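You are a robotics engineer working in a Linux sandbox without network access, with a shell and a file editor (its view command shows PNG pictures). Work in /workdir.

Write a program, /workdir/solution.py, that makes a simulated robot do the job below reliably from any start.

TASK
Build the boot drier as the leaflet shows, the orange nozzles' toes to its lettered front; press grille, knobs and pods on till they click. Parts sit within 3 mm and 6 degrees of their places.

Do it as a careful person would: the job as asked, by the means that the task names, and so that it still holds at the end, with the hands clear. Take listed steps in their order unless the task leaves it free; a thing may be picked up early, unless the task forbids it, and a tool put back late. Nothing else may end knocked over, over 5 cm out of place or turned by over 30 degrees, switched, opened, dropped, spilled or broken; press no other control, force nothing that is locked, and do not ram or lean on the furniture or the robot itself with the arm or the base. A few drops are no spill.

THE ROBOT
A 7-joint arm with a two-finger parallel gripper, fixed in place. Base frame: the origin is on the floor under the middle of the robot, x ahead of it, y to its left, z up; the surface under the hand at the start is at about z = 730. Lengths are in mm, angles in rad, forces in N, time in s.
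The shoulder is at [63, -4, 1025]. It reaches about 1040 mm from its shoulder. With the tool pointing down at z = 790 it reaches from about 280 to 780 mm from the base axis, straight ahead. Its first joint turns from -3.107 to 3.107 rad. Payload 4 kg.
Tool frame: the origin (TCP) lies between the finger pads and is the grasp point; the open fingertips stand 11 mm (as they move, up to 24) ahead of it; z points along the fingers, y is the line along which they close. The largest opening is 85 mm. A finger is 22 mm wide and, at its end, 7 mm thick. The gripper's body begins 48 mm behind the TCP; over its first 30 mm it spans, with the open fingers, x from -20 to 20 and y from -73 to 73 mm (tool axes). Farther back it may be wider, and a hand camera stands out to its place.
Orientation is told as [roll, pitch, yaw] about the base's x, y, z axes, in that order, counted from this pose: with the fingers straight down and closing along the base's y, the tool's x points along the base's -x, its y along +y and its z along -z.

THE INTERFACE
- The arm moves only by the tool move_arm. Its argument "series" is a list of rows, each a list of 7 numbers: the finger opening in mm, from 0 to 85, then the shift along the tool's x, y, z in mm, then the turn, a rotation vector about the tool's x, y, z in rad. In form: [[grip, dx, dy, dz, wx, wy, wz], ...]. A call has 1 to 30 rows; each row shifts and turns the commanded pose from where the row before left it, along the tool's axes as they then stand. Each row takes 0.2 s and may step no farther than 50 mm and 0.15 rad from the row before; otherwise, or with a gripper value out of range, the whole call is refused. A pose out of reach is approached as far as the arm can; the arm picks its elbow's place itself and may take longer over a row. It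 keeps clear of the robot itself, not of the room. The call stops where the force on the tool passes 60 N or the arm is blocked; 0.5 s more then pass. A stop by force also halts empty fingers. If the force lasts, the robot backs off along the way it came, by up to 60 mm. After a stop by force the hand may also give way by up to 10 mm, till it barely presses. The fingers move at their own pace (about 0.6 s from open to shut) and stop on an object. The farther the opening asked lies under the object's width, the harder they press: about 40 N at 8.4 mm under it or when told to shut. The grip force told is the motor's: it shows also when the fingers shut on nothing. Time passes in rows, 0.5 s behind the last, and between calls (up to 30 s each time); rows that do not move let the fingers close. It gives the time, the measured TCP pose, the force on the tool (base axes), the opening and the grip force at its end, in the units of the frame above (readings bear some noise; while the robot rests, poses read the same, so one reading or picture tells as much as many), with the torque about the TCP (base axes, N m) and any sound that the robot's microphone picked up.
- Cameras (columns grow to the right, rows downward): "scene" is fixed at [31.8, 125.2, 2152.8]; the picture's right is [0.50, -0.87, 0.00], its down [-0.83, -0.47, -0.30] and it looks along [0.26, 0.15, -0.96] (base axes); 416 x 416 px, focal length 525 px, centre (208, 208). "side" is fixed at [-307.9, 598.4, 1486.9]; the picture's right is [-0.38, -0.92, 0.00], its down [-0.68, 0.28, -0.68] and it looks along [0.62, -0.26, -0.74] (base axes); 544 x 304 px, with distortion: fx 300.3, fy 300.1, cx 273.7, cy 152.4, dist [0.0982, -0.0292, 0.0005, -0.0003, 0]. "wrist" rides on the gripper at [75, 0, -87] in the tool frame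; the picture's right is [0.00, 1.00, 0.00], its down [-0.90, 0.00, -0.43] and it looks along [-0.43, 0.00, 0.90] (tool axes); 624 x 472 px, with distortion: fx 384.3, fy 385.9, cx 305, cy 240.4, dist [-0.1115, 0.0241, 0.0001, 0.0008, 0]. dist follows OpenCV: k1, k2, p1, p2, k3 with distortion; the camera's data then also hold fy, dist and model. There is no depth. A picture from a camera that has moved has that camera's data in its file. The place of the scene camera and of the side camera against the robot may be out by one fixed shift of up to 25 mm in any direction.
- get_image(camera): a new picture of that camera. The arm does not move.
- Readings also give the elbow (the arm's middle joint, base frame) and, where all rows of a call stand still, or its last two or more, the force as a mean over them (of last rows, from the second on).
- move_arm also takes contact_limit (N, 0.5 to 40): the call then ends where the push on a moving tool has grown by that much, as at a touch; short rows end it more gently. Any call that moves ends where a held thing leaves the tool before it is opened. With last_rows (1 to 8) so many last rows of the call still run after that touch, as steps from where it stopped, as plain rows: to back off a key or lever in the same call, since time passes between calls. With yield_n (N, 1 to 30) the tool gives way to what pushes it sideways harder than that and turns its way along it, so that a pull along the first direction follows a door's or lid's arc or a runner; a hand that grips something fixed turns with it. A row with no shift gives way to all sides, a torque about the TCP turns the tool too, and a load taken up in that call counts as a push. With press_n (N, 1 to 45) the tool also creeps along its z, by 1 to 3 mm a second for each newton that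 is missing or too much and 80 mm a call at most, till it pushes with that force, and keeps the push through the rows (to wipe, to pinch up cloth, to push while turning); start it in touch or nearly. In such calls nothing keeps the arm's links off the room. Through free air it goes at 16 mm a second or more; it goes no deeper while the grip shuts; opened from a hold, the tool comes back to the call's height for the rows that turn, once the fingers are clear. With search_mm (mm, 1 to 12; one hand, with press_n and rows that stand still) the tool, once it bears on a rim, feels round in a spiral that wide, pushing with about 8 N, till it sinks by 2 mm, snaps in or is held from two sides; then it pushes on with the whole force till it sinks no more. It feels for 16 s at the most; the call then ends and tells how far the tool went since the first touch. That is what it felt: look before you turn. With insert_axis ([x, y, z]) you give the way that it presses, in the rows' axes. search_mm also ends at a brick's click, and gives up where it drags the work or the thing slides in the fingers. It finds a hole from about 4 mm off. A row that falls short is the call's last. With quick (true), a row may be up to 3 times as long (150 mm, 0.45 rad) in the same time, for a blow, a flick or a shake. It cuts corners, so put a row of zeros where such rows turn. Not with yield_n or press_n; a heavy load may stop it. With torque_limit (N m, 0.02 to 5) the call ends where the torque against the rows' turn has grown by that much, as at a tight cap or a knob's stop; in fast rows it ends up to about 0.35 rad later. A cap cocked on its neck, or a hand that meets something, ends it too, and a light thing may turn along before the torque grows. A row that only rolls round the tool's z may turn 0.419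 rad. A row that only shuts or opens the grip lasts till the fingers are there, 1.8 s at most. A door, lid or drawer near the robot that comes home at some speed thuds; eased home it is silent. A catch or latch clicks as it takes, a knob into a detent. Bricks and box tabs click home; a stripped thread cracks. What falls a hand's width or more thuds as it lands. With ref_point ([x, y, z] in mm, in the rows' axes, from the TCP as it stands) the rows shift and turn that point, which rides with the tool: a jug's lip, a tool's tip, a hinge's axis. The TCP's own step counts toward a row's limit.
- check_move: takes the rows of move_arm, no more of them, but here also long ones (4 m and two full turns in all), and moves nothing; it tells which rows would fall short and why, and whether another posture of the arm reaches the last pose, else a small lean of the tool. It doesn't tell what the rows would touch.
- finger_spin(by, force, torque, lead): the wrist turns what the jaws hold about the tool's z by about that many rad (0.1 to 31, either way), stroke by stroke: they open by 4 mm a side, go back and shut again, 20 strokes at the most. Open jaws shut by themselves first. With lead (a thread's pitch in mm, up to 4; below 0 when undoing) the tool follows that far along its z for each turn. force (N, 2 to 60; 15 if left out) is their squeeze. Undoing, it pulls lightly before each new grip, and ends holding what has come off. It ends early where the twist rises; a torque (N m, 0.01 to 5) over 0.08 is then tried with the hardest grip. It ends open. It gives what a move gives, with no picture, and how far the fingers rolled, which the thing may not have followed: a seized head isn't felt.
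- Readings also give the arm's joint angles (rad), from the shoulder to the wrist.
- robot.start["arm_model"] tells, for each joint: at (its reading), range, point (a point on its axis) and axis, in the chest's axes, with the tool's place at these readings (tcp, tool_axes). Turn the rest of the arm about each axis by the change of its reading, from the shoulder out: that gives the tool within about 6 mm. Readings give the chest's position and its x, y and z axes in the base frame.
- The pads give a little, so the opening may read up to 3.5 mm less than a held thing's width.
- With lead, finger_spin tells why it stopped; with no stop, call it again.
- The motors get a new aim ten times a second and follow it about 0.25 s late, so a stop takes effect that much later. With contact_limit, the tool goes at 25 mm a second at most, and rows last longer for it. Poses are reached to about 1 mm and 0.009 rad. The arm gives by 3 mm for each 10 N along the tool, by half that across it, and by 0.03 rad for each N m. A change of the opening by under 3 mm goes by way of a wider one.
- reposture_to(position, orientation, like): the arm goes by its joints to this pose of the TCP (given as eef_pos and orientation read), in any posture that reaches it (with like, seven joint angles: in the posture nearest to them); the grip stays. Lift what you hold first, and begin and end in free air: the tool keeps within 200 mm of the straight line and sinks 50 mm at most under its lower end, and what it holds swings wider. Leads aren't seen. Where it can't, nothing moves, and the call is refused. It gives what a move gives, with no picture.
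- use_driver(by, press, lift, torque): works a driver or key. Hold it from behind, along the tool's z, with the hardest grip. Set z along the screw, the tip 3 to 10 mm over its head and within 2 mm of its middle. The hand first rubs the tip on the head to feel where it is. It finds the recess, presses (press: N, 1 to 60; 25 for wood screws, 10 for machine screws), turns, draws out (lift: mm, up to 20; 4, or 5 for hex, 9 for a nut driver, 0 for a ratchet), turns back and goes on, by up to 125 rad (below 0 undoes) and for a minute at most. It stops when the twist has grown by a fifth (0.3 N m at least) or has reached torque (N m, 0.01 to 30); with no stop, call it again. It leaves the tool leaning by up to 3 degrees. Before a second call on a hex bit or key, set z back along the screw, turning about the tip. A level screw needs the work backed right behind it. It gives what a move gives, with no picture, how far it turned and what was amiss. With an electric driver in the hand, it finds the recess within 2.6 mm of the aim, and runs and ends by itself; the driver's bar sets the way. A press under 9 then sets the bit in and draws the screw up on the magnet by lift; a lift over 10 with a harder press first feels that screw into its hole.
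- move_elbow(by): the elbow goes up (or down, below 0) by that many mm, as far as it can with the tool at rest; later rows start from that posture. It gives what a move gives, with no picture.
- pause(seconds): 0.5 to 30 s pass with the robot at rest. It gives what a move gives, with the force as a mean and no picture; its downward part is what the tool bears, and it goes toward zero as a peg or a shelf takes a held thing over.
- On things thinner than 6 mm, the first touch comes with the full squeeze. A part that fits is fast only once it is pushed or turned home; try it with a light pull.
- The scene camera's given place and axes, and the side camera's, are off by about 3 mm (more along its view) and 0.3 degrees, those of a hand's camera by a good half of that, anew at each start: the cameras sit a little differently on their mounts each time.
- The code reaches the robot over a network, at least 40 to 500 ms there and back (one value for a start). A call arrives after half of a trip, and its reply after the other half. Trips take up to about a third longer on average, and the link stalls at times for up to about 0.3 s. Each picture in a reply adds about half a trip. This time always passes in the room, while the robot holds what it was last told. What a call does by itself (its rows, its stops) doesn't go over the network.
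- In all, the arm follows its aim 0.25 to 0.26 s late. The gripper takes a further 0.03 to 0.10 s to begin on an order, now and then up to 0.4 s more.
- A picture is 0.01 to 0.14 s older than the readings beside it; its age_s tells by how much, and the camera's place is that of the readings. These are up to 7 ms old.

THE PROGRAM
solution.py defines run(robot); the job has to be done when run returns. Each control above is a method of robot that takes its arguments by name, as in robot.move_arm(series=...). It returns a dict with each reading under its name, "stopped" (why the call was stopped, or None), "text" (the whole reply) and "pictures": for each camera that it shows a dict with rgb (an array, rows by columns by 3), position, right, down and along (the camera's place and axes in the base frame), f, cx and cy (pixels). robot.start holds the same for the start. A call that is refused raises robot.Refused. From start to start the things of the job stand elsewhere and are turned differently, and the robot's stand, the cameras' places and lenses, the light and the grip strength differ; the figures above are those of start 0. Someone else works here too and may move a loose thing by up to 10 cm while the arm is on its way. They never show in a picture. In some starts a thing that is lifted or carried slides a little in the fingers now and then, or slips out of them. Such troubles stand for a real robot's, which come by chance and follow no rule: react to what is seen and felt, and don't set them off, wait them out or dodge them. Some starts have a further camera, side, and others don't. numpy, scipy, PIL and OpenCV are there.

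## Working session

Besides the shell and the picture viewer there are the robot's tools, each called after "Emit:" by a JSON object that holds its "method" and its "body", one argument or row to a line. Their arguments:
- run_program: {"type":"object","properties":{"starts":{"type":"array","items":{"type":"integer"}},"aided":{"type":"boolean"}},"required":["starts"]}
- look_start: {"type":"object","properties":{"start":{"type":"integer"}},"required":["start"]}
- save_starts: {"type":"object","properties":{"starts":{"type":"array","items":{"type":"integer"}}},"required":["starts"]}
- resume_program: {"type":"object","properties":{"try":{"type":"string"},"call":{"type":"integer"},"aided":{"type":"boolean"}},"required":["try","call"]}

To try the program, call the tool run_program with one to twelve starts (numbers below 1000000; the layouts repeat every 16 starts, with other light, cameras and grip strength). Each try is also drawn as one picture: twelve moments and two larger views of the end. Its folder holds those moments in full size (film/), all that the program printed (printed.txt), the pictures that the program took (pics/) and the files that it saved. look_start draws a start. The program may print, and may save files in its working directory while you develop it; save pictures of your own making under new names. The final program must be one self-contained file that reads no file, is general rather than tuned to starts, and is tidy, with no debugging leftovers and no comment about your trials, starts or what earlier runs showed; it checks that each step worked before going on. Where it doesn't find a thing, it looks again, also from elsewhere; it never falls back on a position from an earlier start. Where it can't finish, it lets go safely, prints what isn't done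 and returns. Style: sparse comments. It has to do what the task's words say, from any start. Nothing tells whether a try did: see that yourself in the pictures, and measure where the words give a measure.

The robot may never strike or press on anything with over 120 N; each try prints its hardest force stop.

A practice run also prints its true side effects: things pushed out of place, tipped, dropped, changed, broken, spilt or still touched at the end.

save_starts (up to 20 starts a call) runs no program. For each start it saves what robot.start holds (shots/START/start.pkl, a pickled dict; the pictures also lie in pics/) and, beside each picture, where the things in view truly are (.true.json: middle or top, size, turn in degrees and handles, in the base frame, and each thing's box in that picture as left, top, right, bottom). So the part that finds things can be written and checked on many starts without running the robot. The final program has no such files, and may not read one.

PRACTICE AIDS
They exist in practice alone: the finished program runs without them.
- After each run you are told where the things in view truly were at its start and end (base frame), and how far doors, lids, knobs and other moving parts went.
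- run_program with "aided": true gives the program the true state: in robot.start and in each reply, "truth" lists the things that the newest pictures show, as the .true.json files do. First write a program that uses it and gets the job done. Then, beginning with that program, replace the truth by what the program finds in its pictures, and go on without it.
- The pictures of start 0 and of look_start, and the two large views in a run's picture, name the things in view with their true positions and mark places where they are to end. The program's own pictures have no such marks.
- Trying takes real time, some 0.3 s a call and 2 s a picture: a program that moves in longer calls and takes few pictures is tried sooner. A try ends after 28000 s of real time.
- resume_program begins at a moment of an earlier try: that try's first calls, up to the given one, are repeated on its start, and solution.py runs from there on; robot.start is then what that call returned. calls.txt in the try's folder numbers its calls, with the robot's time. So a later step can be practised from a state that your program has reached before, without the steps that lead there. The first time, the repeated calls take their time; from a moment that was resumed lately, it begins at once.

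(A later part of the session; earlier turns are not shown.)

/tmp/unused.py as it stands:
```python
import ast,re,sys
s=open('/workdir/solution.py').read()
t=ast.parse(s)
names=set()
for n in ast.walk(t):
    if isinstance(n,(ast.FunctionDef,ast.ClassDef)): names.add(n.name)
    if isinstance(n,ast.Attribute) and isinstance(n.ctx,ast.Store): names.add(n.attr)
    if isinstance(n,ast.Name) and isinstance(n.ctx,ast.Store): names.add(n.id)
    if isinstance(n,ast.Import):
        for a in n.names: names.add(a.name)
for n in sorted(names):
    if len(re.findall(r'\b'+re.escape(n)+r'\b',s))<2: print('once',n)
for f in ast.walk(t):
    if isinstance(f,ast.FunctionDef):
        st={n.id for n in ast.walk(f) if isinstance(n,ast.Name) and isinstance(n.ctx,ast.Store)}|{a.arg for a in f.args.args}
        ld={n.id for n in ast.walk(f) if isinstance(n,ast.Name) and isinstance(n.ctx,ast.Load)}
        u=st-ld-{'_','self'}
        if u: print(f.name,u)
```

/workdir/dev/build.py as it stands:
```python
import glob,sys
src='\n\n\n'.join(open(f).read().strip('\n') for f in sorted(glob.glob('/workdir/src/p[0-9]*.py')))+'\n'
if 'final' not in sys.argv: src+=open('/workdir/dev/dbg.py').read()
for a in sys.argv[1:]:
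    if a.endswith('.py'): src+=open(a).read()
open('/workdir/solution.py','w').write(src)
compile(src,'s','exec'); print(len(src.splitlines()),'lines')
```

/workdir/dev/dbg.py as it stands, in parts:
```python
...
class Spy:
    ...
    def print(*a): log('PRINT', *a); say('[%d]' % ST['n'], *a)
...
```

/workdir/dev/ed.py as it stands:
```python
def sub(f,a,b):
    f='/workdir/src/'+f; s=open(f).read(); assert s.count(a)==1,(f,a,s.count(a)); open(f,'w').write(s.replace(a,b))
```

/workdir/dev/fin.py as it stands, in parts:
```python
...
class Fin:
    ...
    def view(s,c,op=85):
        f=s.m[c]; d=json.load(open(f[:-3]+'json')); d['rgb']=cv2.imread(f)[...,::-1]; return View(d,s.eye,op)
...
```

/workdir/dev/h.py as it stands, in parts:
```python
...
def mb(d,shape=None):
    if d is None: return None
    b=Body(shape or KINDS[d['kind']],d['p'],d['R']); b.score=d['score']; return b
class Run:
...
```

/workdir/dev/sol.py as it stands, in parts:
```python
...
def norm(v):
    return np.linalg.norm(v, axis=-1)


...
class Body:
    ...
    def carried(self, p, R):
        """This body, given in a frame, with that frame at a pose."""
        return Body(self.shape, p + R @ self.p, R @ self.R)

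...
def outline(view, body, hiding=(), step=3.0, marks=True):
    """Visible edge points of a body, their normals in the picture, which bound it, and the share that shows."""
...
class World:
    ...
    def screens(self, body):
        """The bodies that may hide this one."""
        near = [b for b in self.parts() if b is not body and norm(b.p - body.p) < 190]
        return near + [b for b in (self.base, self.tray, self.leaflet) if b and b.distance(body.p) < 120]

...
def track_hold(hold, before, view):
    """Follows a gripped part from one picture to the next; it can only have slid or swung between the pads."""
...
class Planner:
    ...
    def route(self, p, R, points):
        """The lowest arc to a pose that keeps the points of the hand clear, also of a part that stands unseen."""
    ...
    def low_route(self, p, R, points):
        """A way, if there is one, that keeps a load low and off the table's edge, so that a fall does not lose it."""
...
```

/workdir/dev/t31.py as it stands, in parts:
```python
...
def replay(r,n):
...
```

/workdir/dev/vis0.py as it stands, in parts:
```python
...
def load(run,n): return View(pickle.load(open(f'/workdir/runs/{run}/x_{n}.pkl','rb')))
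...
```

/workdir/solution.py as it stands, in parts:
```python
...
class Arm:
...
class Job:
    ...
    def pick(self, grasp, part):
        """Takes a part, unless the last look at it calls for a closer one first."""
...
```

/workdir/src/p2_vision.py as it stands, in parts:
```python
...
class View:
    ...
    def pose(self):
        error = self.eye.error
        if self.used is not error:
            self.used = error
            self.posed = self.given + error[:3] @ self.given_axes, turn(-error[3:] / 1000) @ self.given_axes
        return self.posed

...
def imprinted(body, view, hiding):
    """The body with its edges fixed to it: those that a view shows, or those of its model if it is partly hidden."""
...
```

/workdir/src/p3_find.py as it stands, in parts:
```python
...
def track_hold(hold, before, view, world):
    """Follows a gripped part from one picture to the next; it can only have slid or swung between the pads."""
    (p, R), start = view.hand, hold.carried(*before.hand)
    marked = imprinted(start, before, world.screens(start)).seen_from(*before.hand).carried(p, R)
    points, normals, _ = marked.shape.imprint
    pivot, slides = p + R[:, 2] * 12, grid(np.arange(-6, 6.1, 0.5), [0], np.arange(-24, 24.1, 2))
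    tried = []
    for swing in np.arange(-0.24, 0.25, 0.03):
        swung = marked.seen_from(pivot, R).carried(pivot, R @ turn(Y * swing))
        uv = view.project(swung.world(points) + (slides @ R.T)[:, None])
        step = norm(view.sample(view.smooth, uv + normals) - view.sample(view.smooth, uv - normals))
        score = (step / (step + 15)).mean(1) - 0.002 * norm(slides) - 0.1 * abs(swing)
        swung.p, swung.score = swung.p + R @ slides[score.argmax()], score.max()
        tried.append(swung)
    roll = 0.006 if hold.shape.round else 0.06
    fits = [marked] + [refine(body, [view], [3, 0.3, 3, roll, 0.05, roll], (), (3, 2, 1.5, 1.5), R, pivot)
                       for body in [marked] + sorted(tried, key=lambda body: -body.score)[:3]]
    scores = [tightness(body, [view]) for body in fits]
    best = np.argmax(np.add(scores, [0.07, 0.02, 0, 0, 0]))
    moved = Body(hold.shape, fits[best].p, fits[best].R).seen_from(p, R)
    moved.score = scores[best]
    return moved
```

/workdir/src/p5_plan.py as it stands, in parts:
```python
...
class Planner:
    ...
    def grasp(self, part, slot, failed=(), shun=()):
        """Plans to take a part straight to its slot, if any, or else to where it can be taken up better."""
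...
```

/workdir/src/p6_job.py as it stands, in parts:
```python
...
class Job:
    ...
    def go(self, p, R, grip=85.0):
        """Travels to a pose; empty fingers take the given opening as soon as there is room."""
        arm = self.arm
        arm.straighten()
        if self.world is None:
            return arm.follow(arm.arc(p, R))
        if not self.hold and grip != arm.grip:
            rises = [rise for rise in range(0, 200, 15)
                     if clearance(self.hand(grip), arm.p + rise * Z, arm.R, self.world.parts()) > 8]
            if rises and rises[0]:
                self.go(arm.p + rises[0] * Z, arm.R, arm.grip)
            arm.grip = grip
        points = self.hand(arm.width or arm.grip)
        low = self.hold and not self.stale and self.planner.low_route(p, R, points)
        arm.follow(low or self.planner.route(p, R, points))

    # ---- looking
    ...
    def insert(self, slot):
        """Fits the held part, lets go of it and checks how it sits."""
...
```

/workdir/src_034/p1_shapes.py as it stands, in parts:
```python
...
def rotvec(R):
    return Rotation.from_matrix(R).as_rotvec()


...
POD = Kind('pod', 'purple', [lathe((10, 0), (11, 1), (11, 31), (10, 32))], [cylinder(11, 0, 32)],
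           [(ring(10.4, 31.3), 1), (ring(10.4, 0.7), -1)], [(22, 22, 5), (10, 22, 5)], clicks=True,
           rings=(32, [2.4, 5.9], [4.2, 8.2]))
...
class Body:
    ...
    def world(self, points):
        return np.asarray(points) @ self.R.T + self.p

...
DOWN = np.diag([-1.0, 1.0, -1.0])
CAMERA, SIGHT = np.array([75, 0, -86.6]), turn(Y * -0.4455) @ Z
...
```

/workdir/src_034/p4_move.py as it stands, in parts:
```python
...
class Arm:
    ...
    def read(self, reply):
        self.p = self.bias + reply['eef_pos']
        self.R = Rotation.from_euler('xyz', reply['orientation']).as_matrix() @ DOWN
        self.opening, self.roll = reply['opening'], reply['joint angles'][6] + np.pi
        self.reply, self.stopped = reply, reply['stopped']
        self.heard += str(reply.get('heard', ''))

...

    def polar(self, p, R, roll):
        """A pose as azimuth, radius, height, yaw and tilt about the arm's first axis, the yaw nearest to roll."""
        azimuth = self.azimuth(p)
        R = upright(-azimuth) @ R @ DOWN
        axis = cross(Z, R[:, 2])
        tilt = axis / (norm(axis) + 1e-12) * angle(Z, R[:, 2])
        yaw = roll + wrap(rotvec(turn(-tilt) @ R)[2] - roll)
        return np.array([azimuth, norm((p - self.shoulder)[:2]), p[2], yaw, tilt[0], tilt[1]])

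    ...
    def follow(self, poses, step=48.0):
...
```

```bash
cd /workdir; python - <<'E'
import sys; sys.path.insert(0,'dev')
from ed import sub
sub('p4_move.py','''    def polar(self, p, R, roll):
''','''    def duck(self):
        """Swings the elbow aside if the arm has stopped to keep clear of the robot's body; tells whether it had."""
        cramped = "robot's body" in str(self.stopped)
        if cramped:
            with contextlib.suppress(self.robot.Refused):
                self.read(self.robot.move_elbow(by=-20))
        return cramped

    def polar(self, p, R, roll):
''')
sub('p6_job.py','''        low = self.hold and not self.stale and self.planner.low_route(p, R, points)
        arm.follow(low or self.planner.route(p, R, points))
''','''        for tries_left in (2, 1, 0):
            low = self.hold and not self.stale and self.planner.low_route(p, R, points)
            try:
                return arm.follow(low or self.planner.route(p, R, points))
            except Trouble:
                if not (tries_left and arm.duck()):
                    raise
''')
E
cat > dev/t71.py <<'E'
from t31 import *
import sol
for name in sys.argv[1:]:
    r=Run(name); errs=[]
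    for i,x in enumerate(r.rec):
        if x['tag'].endswith('pick/look') or 'pick' in x['tag']:
            if i+1<len(r.rec) and r.rec[i+1]['hold'] and not x['hold'] and 'track' in r.rec[i+1]['tag']:
                y=r.rec[i+1]; w,arm,pl,steps=replay(r,y['n']); a,b=r.view(x),r.view(y); h=mb(y['hold'])
                st=h.carried(*a.hand); share=outline(a,st,w.screens(st))[3]/outline(a,st)[3]
                m1=track_hold(h,a,b,w); old=sol.edges_on; sol.edges_on=lambda body,view: outline(view,body)[:3]
                m2=track_hold(h,a,b,w); sol.edges_on=old
                d=m2.p-m1.p
                if share<0.9 or norm(d)>1 or norm(m1.p-h.p)>1: print(name,x['n'],h.shape.name,'share %.2f'%share,'used',(m1.p-h.p).round(1),'%.2f'%m1.score,'model',(m2.p-h.p).round(1),'%.2f'%m2.score,flush=True)
                errs.append(norm(d))
    print(name,len(errs),'median',np.median(errs).round(2),'max',max(errs).round(2))
E
cd dev; python t71.py 034_start61 034_start62 034_start66 034_start68 & cd /workdir/dev; python t71.py 034_start60 034_start63 034_start64 034_start65; wait
```

```text
034_start60 85 filter share 1.00 used [ 0.  0. -0.] 0.79 model [-1.1 -0.   1.4] 0.91
034_start61 114 red knob share 1.00 used [-0.  0.  0.] 0.73 model [ 0.8 -0.1 -1. ] 0.86
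034_start61 136 filter share 1.00 used [ 0.  0. -0.] 0.80 model [-1.4 -0.   1.4] 0.85
034_start60 159 pod share 1.00 used [0. 0. 0.] 0.85 model [-2.  -0.   4.7] 0.83
034_start61 158 pod share 0.00 used [-1.3  0.   3.7] 0.76 model [-1.3  0.   3.7] 0.76
034_start60 181 pod share 1.00 used [-0. -0. -0.] 0.79 model [-2.5 -0.2  3.7] 0.85
034_start61 5 median 0.45 max 1.99
034_start62 94 filter share 0.75 used [-0.   0.1  0.3] 0.90 model [-0.   0.1  0.3] 0.90
034_start60 263 riser share 1.00 used [ 0.  0. -0.] 0.80 model [-0.9 -0.1  1.4] 0.74
034_start62 116 pod share 1.00 used [-0. -0. -0.] 0.85 model [-1.6 -0.1  1. ] 0.76
034_start62 139 pod share 1.00 used [ 0. -0. -0.] 0.78 model [-1.2  0.   0.7] 0.92
034_start60 286 riser share 1.00 used [ 0. -0. -0.] 0.82 model [-0.7  0.1  1.9] 0.81
034_start62 210 riser share 1.00 used [-0.1  0.1  5.7] 0.82 model [-0.7 -0.2  7.5] 0.79
034_start62 236 riser share 1.00 used [-0.  0. -0.] 0.77 model [-0.7 -0.1  2. ] 0.83
034_start60 445 extension share 1.00 used [ 0.  0. -0.] 0.84 model [-0.8  0.1  1.7] 0.90
034_start60 467 extension share 1.00 used [-0. -0. -0.] 0.85 model [-0.9  0.1  1.6] 0.93
034_start62 375 cup share 1.00 used [ 0.3  0.  -6.1] 0.75 model [ 0.1 -0.  -5.9] 0.78
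034_start62 406 extension share 1.00 used [0. 0. 0.] 0.87 model [-0.9 -0.2  1.6] 0.91
034_start60 534 boot share 1.00 used [-0.  0. -0.] 0.92 model [-1.2 -0.4  1.4] 0.84
034_start60 556 boot share 1.00 used [ 0.  0. -0.] 0.87 model [-2.  -0.3  1.9] 0.87
034_start62 429 extension share 1.00 used [-0. -0.  0.] 0.88 model [-0.5  0.2  1.4] 0.93
034_start62 521 boot share 1.00 used [-4.5 -0.4  0.4] 0.77 model [-4.9 -0.4  1.5] 0.85
034_start60 20 median 0.38 max 5.14
034_start63 108 pod share 1.00 used [ 0.  0. -0.] 0.86 model [-2.3 -0.   3. ] 0.80
034_start63 197 pod share 1.00 used [ 0. -0.  0.] 0.81 model [-1.7  0.1  0.6] 0.88
034_start62 20 median 0.31 max 2.12
034_start66 95 filter share 1.00 used [-0.  0.  0.] 0.72 model [-0.8  0.   1. ] 0.88
034_start66 117 pod share 1.00 used [-0. -0. -0.] 0.86 model [-3.3 -0.   4.9] 0.85
034_start66 139 pod share 1.00 used [0. 0. 0.] 0.78 model [-0.2  0.1  1.1] 0.87
034_start63 289 riser share 1.00 used [-0.  0.  0.] 0.76 model [-0.6 -0.   1.7] 0.81
034_start63 344 riser share 1.00 used [-1.1  0.1 10.7] 0.73 model [-1.7  0.1  9.7] 0.84
034_start63 372 riser share 1.00 used [ 0.  0. -0.] 0.74 model [ 1.2 -0.  -0.9] 0.81
034_start66 262 riser share 1.00 used [ 0. -0. -0.] 0.75 model [-1.1 -0.   2.3] 0.78
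034_start66 405 extension share 1.00 used [-0. -0.  0.] 0.85 model [-1.   0.   1.8] 0.91
034_start66 429 extension share 1.00 used [-0.  0. -0.] 0.79 model [-1.1 -0.2  2. ] 0.94
034_start63 575 extension share 1.00 used [-0. -0.  0.] 0.82 model [-0.7 -0.1  1.7] 0.95
034_start66 496 boot share 1.00 used [-0.  0. -0.] 0.90 model [-1.  -0.7  1.3] 0.83
034_start63 643 boot share 1.00 used [0. 0. 0.] 0.89 model [-0.7 -0.4  0.7] 0.88
034_start66 518 boot share 1.00 used [0. 0. 0.] 0.90 model [-1.8  0.8  1.6] 0.89
034_start63 24 median 0.0 max 3.77
034_start64 413 red knob share 1.00 used [-0.  0.  0.] 0.76 model [ 1.6 -0.1 -1.6] 0.81
034_start66 20 median 0.44 max 5.9
034_start68 101 filter share 1.00 used [-0.  0. -0.] 0.76 model [-0.6 -0.1  1. ] 0.91
034_start68 133 pod share 1.00 used [ 0.  0. -0.] 0.83 model [-1.2 -0.1  3.6] 0.84
034_start64 458 pod share 1.00 used [0. 0. 0.] 0.83 model [-1.8  0.   0.8] 0.74
034_start68 155 pod share 1.00 used [ 0. -0. -0.] 0.78 model [-1.5 -0.2  0.8] 0.90
034_start68 200 riser share 1.00 used [-0.  0. -0.] 0.72 model [-0.8  0.   1.9] 0.82
034_start64 570 riser share 1.00 used [ 0. -0.  0.] 0.83 model [-0.6 -0.2  1.7] 0.84
034_start68 222 riser share 1.00 used [ 0. -0. -0.] 0.79 model [-1.1 -0.3  2. ] 0.78
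034_start64 592 riser share 1.00 used [0.  0.1 1.9] 0.78 model [-0.6 -0.   3.8] 0.76
034_start68 266 riser share 1.00 used [ 0.1 -0.1  3.3] 0.72 model [-1.2 -0.2  4.7] 0.79
034_start64 731 cup share 1.00 used [ 0.1 -0.  -2.7] 0.85 model [ 0.3 -0.  -3.2] 0.83
034_start68 441 extension share 1.00 used [-0. -0.  0.] 0.81 model [-0.7  0.1  0.8] 0.85
034_start64 787 extension share 1.00 used [ 0. -0. -0.] 0.87 model [-0.6 -0.1  1.6] 0.92
034_start64 809 extension share 1.00 used [-0.  0. -0.] 0.80 model [-0.9 -0.1  1.8] 0.94
034_start68 601 extension share 1.00 used [ 0. -0. -0.] 0.90 model [-1.5  0.1  1.6] 0.95
034_start64 876 boot share 1.00 used [-0.4  1.7 -1. ] 0.85 model [-1.8  0.5  0. ] 0.86
034_start68 667 boot share 1.00 used [ 0. -0. -0.] 0.90 model [ 0.3 -0.5  1.3] 0.85
034_start64 20 median 0.61 max 2.31
034_start65 51 blue knob share 0.84 used [-0.  0.  0.] 0.61 model [ 0.1 -0.1  0.3] 0.70
034_start68 689 boot share 1.00 used [ 0. -0. -0.] 0.88 model [ 0.6 -0.1  1.2] 0.81
034_start68 22 median 0.34 max 3.76
034_start65 133 pod share 1.00 used [-0. -0. -0.] 0.82 model [-2.7 -0.   3.7] 0.78
034_start65 155 pod share 0.86 used [ 0.  0. -0.] 0.76 model [-1.6  0.   4.4] 0.85
034_start65 228 riser share 1.00 used [-0. -0.  0.] 0.78 model [-0.8 -0.3  1.8] 0.80
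034_start65 273 riser share 1.00 used [-0. -0. -0.] 0.75 model [-0.4  0.   1. ] 0.76
034_start65 386 cup share 1.00 used [ 0.   0.  -4.2] 0.70 model [-0.3 -0.  -4. ] 0.73
034_start65 471 extension share 1.00 used [ 0.  0. -0.] 0.83 model [-0.9 -0.   1.8] 0.90
034_start65 537 boot share 1.00 used [-0.  0. -0.] 0.90 model [-0.  -0.1  1.1] 0.86
034_start65 559 boot share 1.00 used [ 0. -0. -0.] 0.86 model [-1.6 -0.6  1.5] 0.83
034_start65 20 median 0.35 max 4.73
```

```bash
cd /workdir; cp src_034/p2_vision.py src/p2_vision.py; python - <<'E'
import sys; sys.path.insert(0,'dev')
from ed import sub
sub('p3_find.py',"""    marked = imprinted(start, before, world.screens(start)).seen""","""    if outline(before, start, world.screens(start))[3] < 0.7 * outline(before, start)[3]:
        return hold  # it was hidden, so there is nothing to compare
    marked = imprinted(start, before).seen""")
E
cd dev; cat > t72.py <<'E'
from t31 import *
r=Run('034_start61'); w,arm,pl,steps=replay(r,147)
slot=steps[3]; part=min([p for p in w.loose if p.shape is POD],key=lambda p:norm(p.p-[274,574,742]))
t=time.time(); c,g=pl.grasp(part,slot); p,R=g.pose(); print(c,time.time()-t,p,np.degrees(rotvec(R@DOWN)),g.opening,g.direct,'camera',p+R@CAMERA)
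y=r.by[162]; w,arm,pl,steps=replay(r,162); h=mb(y['hold']); print(track_hold(h,r.view(158),r.view(162),w).p-h.p)
E
python t72.py; (python nominal.py 0 > o1.txt & python nominal.py 1 > o2.txt; wait); cat o1.txt o2.txt | cut -c1-400
```

```text
0 10s []
2 7s []
4 9s []
6 6s []
8 18s [('right extension', ['l96 c25 t25', 'l12 c15 t43', 'seat c0 t0'])]
10 42s [('front right riser', ['l93 c27 t12', 'l10 c17 t33', 'seat c0 t0']), ('right extension', ['l96 c24 t3', 'l12 c17 t36', 'seat c0 t0'])]
12 8s []
14 6s []
1 11s []
3 20s [('right extension', ['l96 c24 t16', 'l12 c15 t44', 'seat c0 t0'])]
5 8s []
7 29s [('right extension', ['l96 c27 t32', 'l12 c16 t36', 'seat c1 t0'])]
9 7s []
11 8s []
13 8s []
15 30s [('right pod', ['l90 c23 t7', 'l16 c16 t22', 'seat c0 t0']), ('front right riser', ['l93 c24 t4', 'l10 c15 t33', 'seat c0 t0'])]Traceback (most recent call last):
  File "/workdir/dev/t72.py", line 2, in <module>
    r=Run('034_start61'); w,arm,pl,steps=replay(r,147)
                                         ~~~~~~^^^^^^^
  File "/workdir/dev/t31.py", line 6, in replay
    x=r.by[n]
      ~~~~^^^
KeyError: 147
```

```bash
cd /workdir/dev; sed -i 's/replay(r,147)/replay(r,148)/' t72.py; python t72.py; cd ..; python dev/mkres.py 034_start64 90 1; python dev/build.py dev/x_res.py
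```

```text
2.2123297731620077 1.6849572658538818 [269.08 574.7  782.59] [  0.   -15.     0.03] 40 True camera [174.22 574.64 846.83]
[0. 0. 0.]
90 attempt/carry/insert red knob
2056 lines
```

Emit:
{"method": "resume_program", "body": {
  "try": "034_start64",
  "call": 90,
  "aided": true
}}

```text
start 64: the program ran to its end; ended at 274 s after 74 calls; force stops 0; side effects: none; picture: runs/035_start64/film.png
truly, at the start (base frame, mm): black riser pipe middle [256.0, 576.0, 789.0], turned 63.0 degrees; drip cup middle [117.0, 449.0, 750.0], turned -45.0 degrees; black riser pipe middle [202.0, 408.0, 789.0], turned -126.0 degrees; drip cup middle [18.0, 548.0, 750.0], turned -45.0 degrees; grey extension pipe middle [249.0, 686.0, 779.0], turned -45.0 degrees; boot nozzle middle [103.0, 642.0, 775.0], turned -45.0 degrees; cone nozzle middle [190.0, 622.0, 783.0], turned -45.0 degrees; black riser pipe middle [663.0, 304.0, 789.0], turned -65.0 degrees; drip cup middle [403.0, 110.0, 750.0], turned -11.0 degrees; black riser pipe middle [762.0, 298.0, 777.0], turned -171.0 degrees; drip cup middle [532.0, 62.0, 750.0], turned -115.0 degrees; grey extension pipe middle [370.0, 291.0, 779.0], turned -100.0 degrees; boot nozzle middle [650.0, 96.0, 775.0], turned -45.0 degrees; cone nozzle middle [629.0, 183.0, 783.0], turned -45.0 degrees; air filter middle [175.0, 513.0, 751.0], turned -45.0 degrees; scent pod middle [260.0, 348.0, 758.0], turned -124.0 degrees
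truly, at the end (base frame, mm): black riser pipe middle [256.0, 576.0, 789.0], turned 63.0 degrees; drip cup middle [117.0, 449.0, 750.0], turned -45.0 degrees; black riser pipe middle [202.0, 408.0, 789.0], turned -126.0 degrees; drip cup middle [18.0, 548.0, 750.0], turned -45.0 degrees; grey extension pipe middle [249.0, 686.0, 779.0], turned -45.0 degrees; boot nozzle middle [103.0, 642.0, 775.0], turned -45.0 degrees; cone nozzle middle [190.0, 622.0, 783.0], turned -45.0 degrees; black riser pipe middle [663.0, 304.0, 789.0], turned -65.0 degrees; drip cup middle [403.0, 110.0, 750.0], turned -11.0 degrees; black riser pipe middle [762.0, 298.0, 777.0], turned -171.0 degrees; drip cup middle [532.0, 62.0, 750.0], turned -115.0 degrees; grey extension pipe middle [341.0, 243.0, 779.0], turned -84.0 degrees; boot nozzle middle [650.0, 96.0, 775.0], turned -45.0 degrees; cone nozzle middle [629.0, 183.0, 783.0], turned -45.0 degrees; air filter middle [175.0, 513.0, 751.0], turned -45.0 degrees; scent pod middle [260.0, 348.0, 758.0], turned -124.0 degrees
[72] Stopped: dev end
[74] Not done: filter, left pod, right pod, grille, rear left riser, rear right riser, front left riser, front right riser, rear left cup, rear right cup, front left cup, front right cup, left extension, right extension, left cone, right cone, left boot, right boot.
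calls 74 sim 274 cpu 9
```

```bash
cd /workdir; cut -c1-230 runs/035_start64/log.txt; python - <<'E'
import pickle,numpy as np
np.set_printoptions(precision=2,suppress=True,linewidth=200)
q=pickle.load(open('runs/035_start64/q.pkl','rb'))
for r in q[(q[:,0]>30)&(q[:,0]<62)]: print(int(r[0]),r[1:8],r[8:11].round(),r[11:14].round(), int(np.hypot(r[8]+70,r[9]-150)))
E
```

```text
34 182s stock 19 of 19 []
34 182s == red knob
45 216s  examine red knob p[ -2.7 474.  730.3] lean0.0 yaw-0.1 sc0.83 -> red knob p[  2.  476.7 736.1] lean27.6 yaw-68.1 sc0.99
45 216s  plan red knob p[  2.  476.7 736.1] lean27.6 yaw-68.1 sc0.99 tilt28 beta0 op 46 roll4.0 
46 222s    . {} [5.2, 424.0, 884.0] F [0.8, -0.2, 0.0] op 45.9  stopped in row 20: the arm was blocked (arm near the robot's body); the commanded pose is now the measured one 
47 225s    MOVE_ELBOW [1.079, 0.461, -0.735, 2.054, 0.476, 0.52, -2.204] None
51 235s  sight d [-0.5 -0.2 -0. ] sc0.98
58 245s  hold [-1.12 -0.01 30.4 ] vs plan [-1.12 -0.01  1.51] vs seen [-0.74 -0.24  0.32] rot [-0.2 -0.4  0.1] sc0.79
60 250s    MOVE_ELBOW [1.833, 0.731, -0.258, 1.93, 1.103, 0.728, 0.853] None
60 250s  low route (37, 864)
64 260s  track d [-0.  0. -0.] rot [0. 0. 0.] sc0.71
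68 265s    . {'contact_limit': 6.0} [353.1, 413.6, 826.7] F [-0.9, -0.1, -1.3] op 27.0 snap stopped in row 4: the force on the tool changed by as much as was asked; the commanded pose now lies on the ro 
68 265s  low [ 0.5 -0.4 19.6] [-0.1  0.2 16.3] [ 0.2  0.2 14.6] [-0.7 -0.3 -1.2]! lean0.1
68 265s  home True [-0.7 -0.3 -1.2] snap
72 269s  placed vs held [0.73 0.17 1.16] vs seat [ 0.08 -0.13 -0.  ] sc0.77 
72 269s PRINT Stopped: dev end
74 274s PRINT Not done: filter, left pod, right pod, grille, rear left riser, rear right riser, front left riser, front right riser, rear left cup, rear right cup, front left cup, front right cup, left extension, right extension, 
32 [ 0.46  0.68  0.69  0.8  -0.27  1.75 -1.4 ] [ 304.  111. 1350.] [ 617.   66. 1101.] 376
33 [ 0.46  0.68  0.69  0.8  -0.27  1.75 -1.4 ] [ 304.  111. 1350.] [ 617.   66. 1101.] 376
35 [ 1.64  0.88 -0.13  1.14  0.1   1.35 -0.07] [  44.  325. 1297.] [ -8. 533. 856.] 209
36 [ 1.64  0.88 -0.13  1.14  0.1   1.35 -0.07] [  44.  323. 1296.] [ -8. 533. 857.] 207
37 [ 1.64  0.88 -0.13  1.14  0.1   1.35 -0.07] [  43.  323. 1292.] [ -8. 533. 856.] 206
39 [ 1.69  0.69 -0.43  1.61  0.56  1.04  0.91] [  34.  265. 1351.] [-58. 467. 859.] 155
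40 [ 1.69  0.69 -0.43  1.61  0.56  1.04  0.91] [  34.  265. 1351.] [-58. 467. 859.] 155
42 [ 1.68  0.42  0.09  1.95 -0.28  0.64 -1.31] [  46.  171. 1407.] [ -1. 437. 882.] 118
43 [ 1.57  0.45  0.29  2.16 -1.02  0.63 -2.4 ] [  65.  187. 1403.] [ 31. 415. 855.] 139
44 [ 1.57  0.45  0.29  2.16 -1.02  0.63 -2.4 ] [  65.  187. 1403.] [ 31. 415. 855.] 139
46 [ 1.68  0.35  0.07  2.08 -0.26  0.48 -1.5 ] [  50.  145. 1417.] [  5. 424. 884.] 120
47 [ 1.08  0.46 -0.73  2.05  0.48  0.52 -2.2 ] [ 151.  158. 1405.] [  5. 424. 884.] 221
48 [ 1.41  0.8  -1.1   1.9   1.21  1.29  0.28] [ 116.  294. 1323.] [-46. 435. 880.] 235
49 [ 1.47  0.87 -1.11  1.88  1.27  1.38  0.66] [ 102.  312. 1302.] [-52. 437. 868.] 236
50 [ 1.47  0.87 -1.11  1.88  1.27  1.38  0.66] [ 102.  312. 1302.] [-52. 437. 868.] 236
52 [ 1.47  0.86 -1.11  1.9   1.28  1.38  0.68] [ 100.  313. 1302.] [-52. 436. 868.] 235
53 [ 1.43  1.03 -0.97  1.93  1.51  1.26  0.6 ] [ 120.  354. 1248.] [-14. 464. 775.] 278
54 [ 1.42  1.05 -0.96  1.93  1.52  1.25  0.6 ] [ 121.  356. 1237.] [-11. 468. 768.] 281
55 [ 1.42  1.06 -0.95  1.92  1.53  1.25  0.61] [ 126.  359. 1234.] [ -8. 469. 763.] 286
56 [ 1.42  1.06 -0.95  1.92  1.53  1.25  0.61] [ 126.  359. 1234.] [ -8. 469. 763.] 286
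57 [ 1.42  1.06 -0.95  1.92  1.53  1.25  0.61] [ 126.  359. 1234.] [ -8. 469. 763.] 286
59 [ 1.4   1.   -1.    1.92  1.47  1.27  0.66] [ 128.  345. 1258.] [ -9. 469. 793.] 278
60 [ 1.83  0.73 -0.26  1.93  1.1   0.73  0.85] [  -6.  272. 1338.] [ -9. 469. 792.] 137
61 [ 1.17  0.63  0.19  1.61 -0.09  0.89 -0.61] [ 162.  224. 1365.] [323. 431. 864.] 243
```

```bash
cd /workdir; python dev/build.py final; awk 'length>120' solution.py; python /tmp/unused.py 2>&1 | tail -5; python -m pyflakes solution.py 2>&1 | head; rm -rf src_036; cp -r src src_036; cp solution.py dev/final_036.py
```

```text
1959 lines
once numpy
python3.13: No module named pyflakes
```

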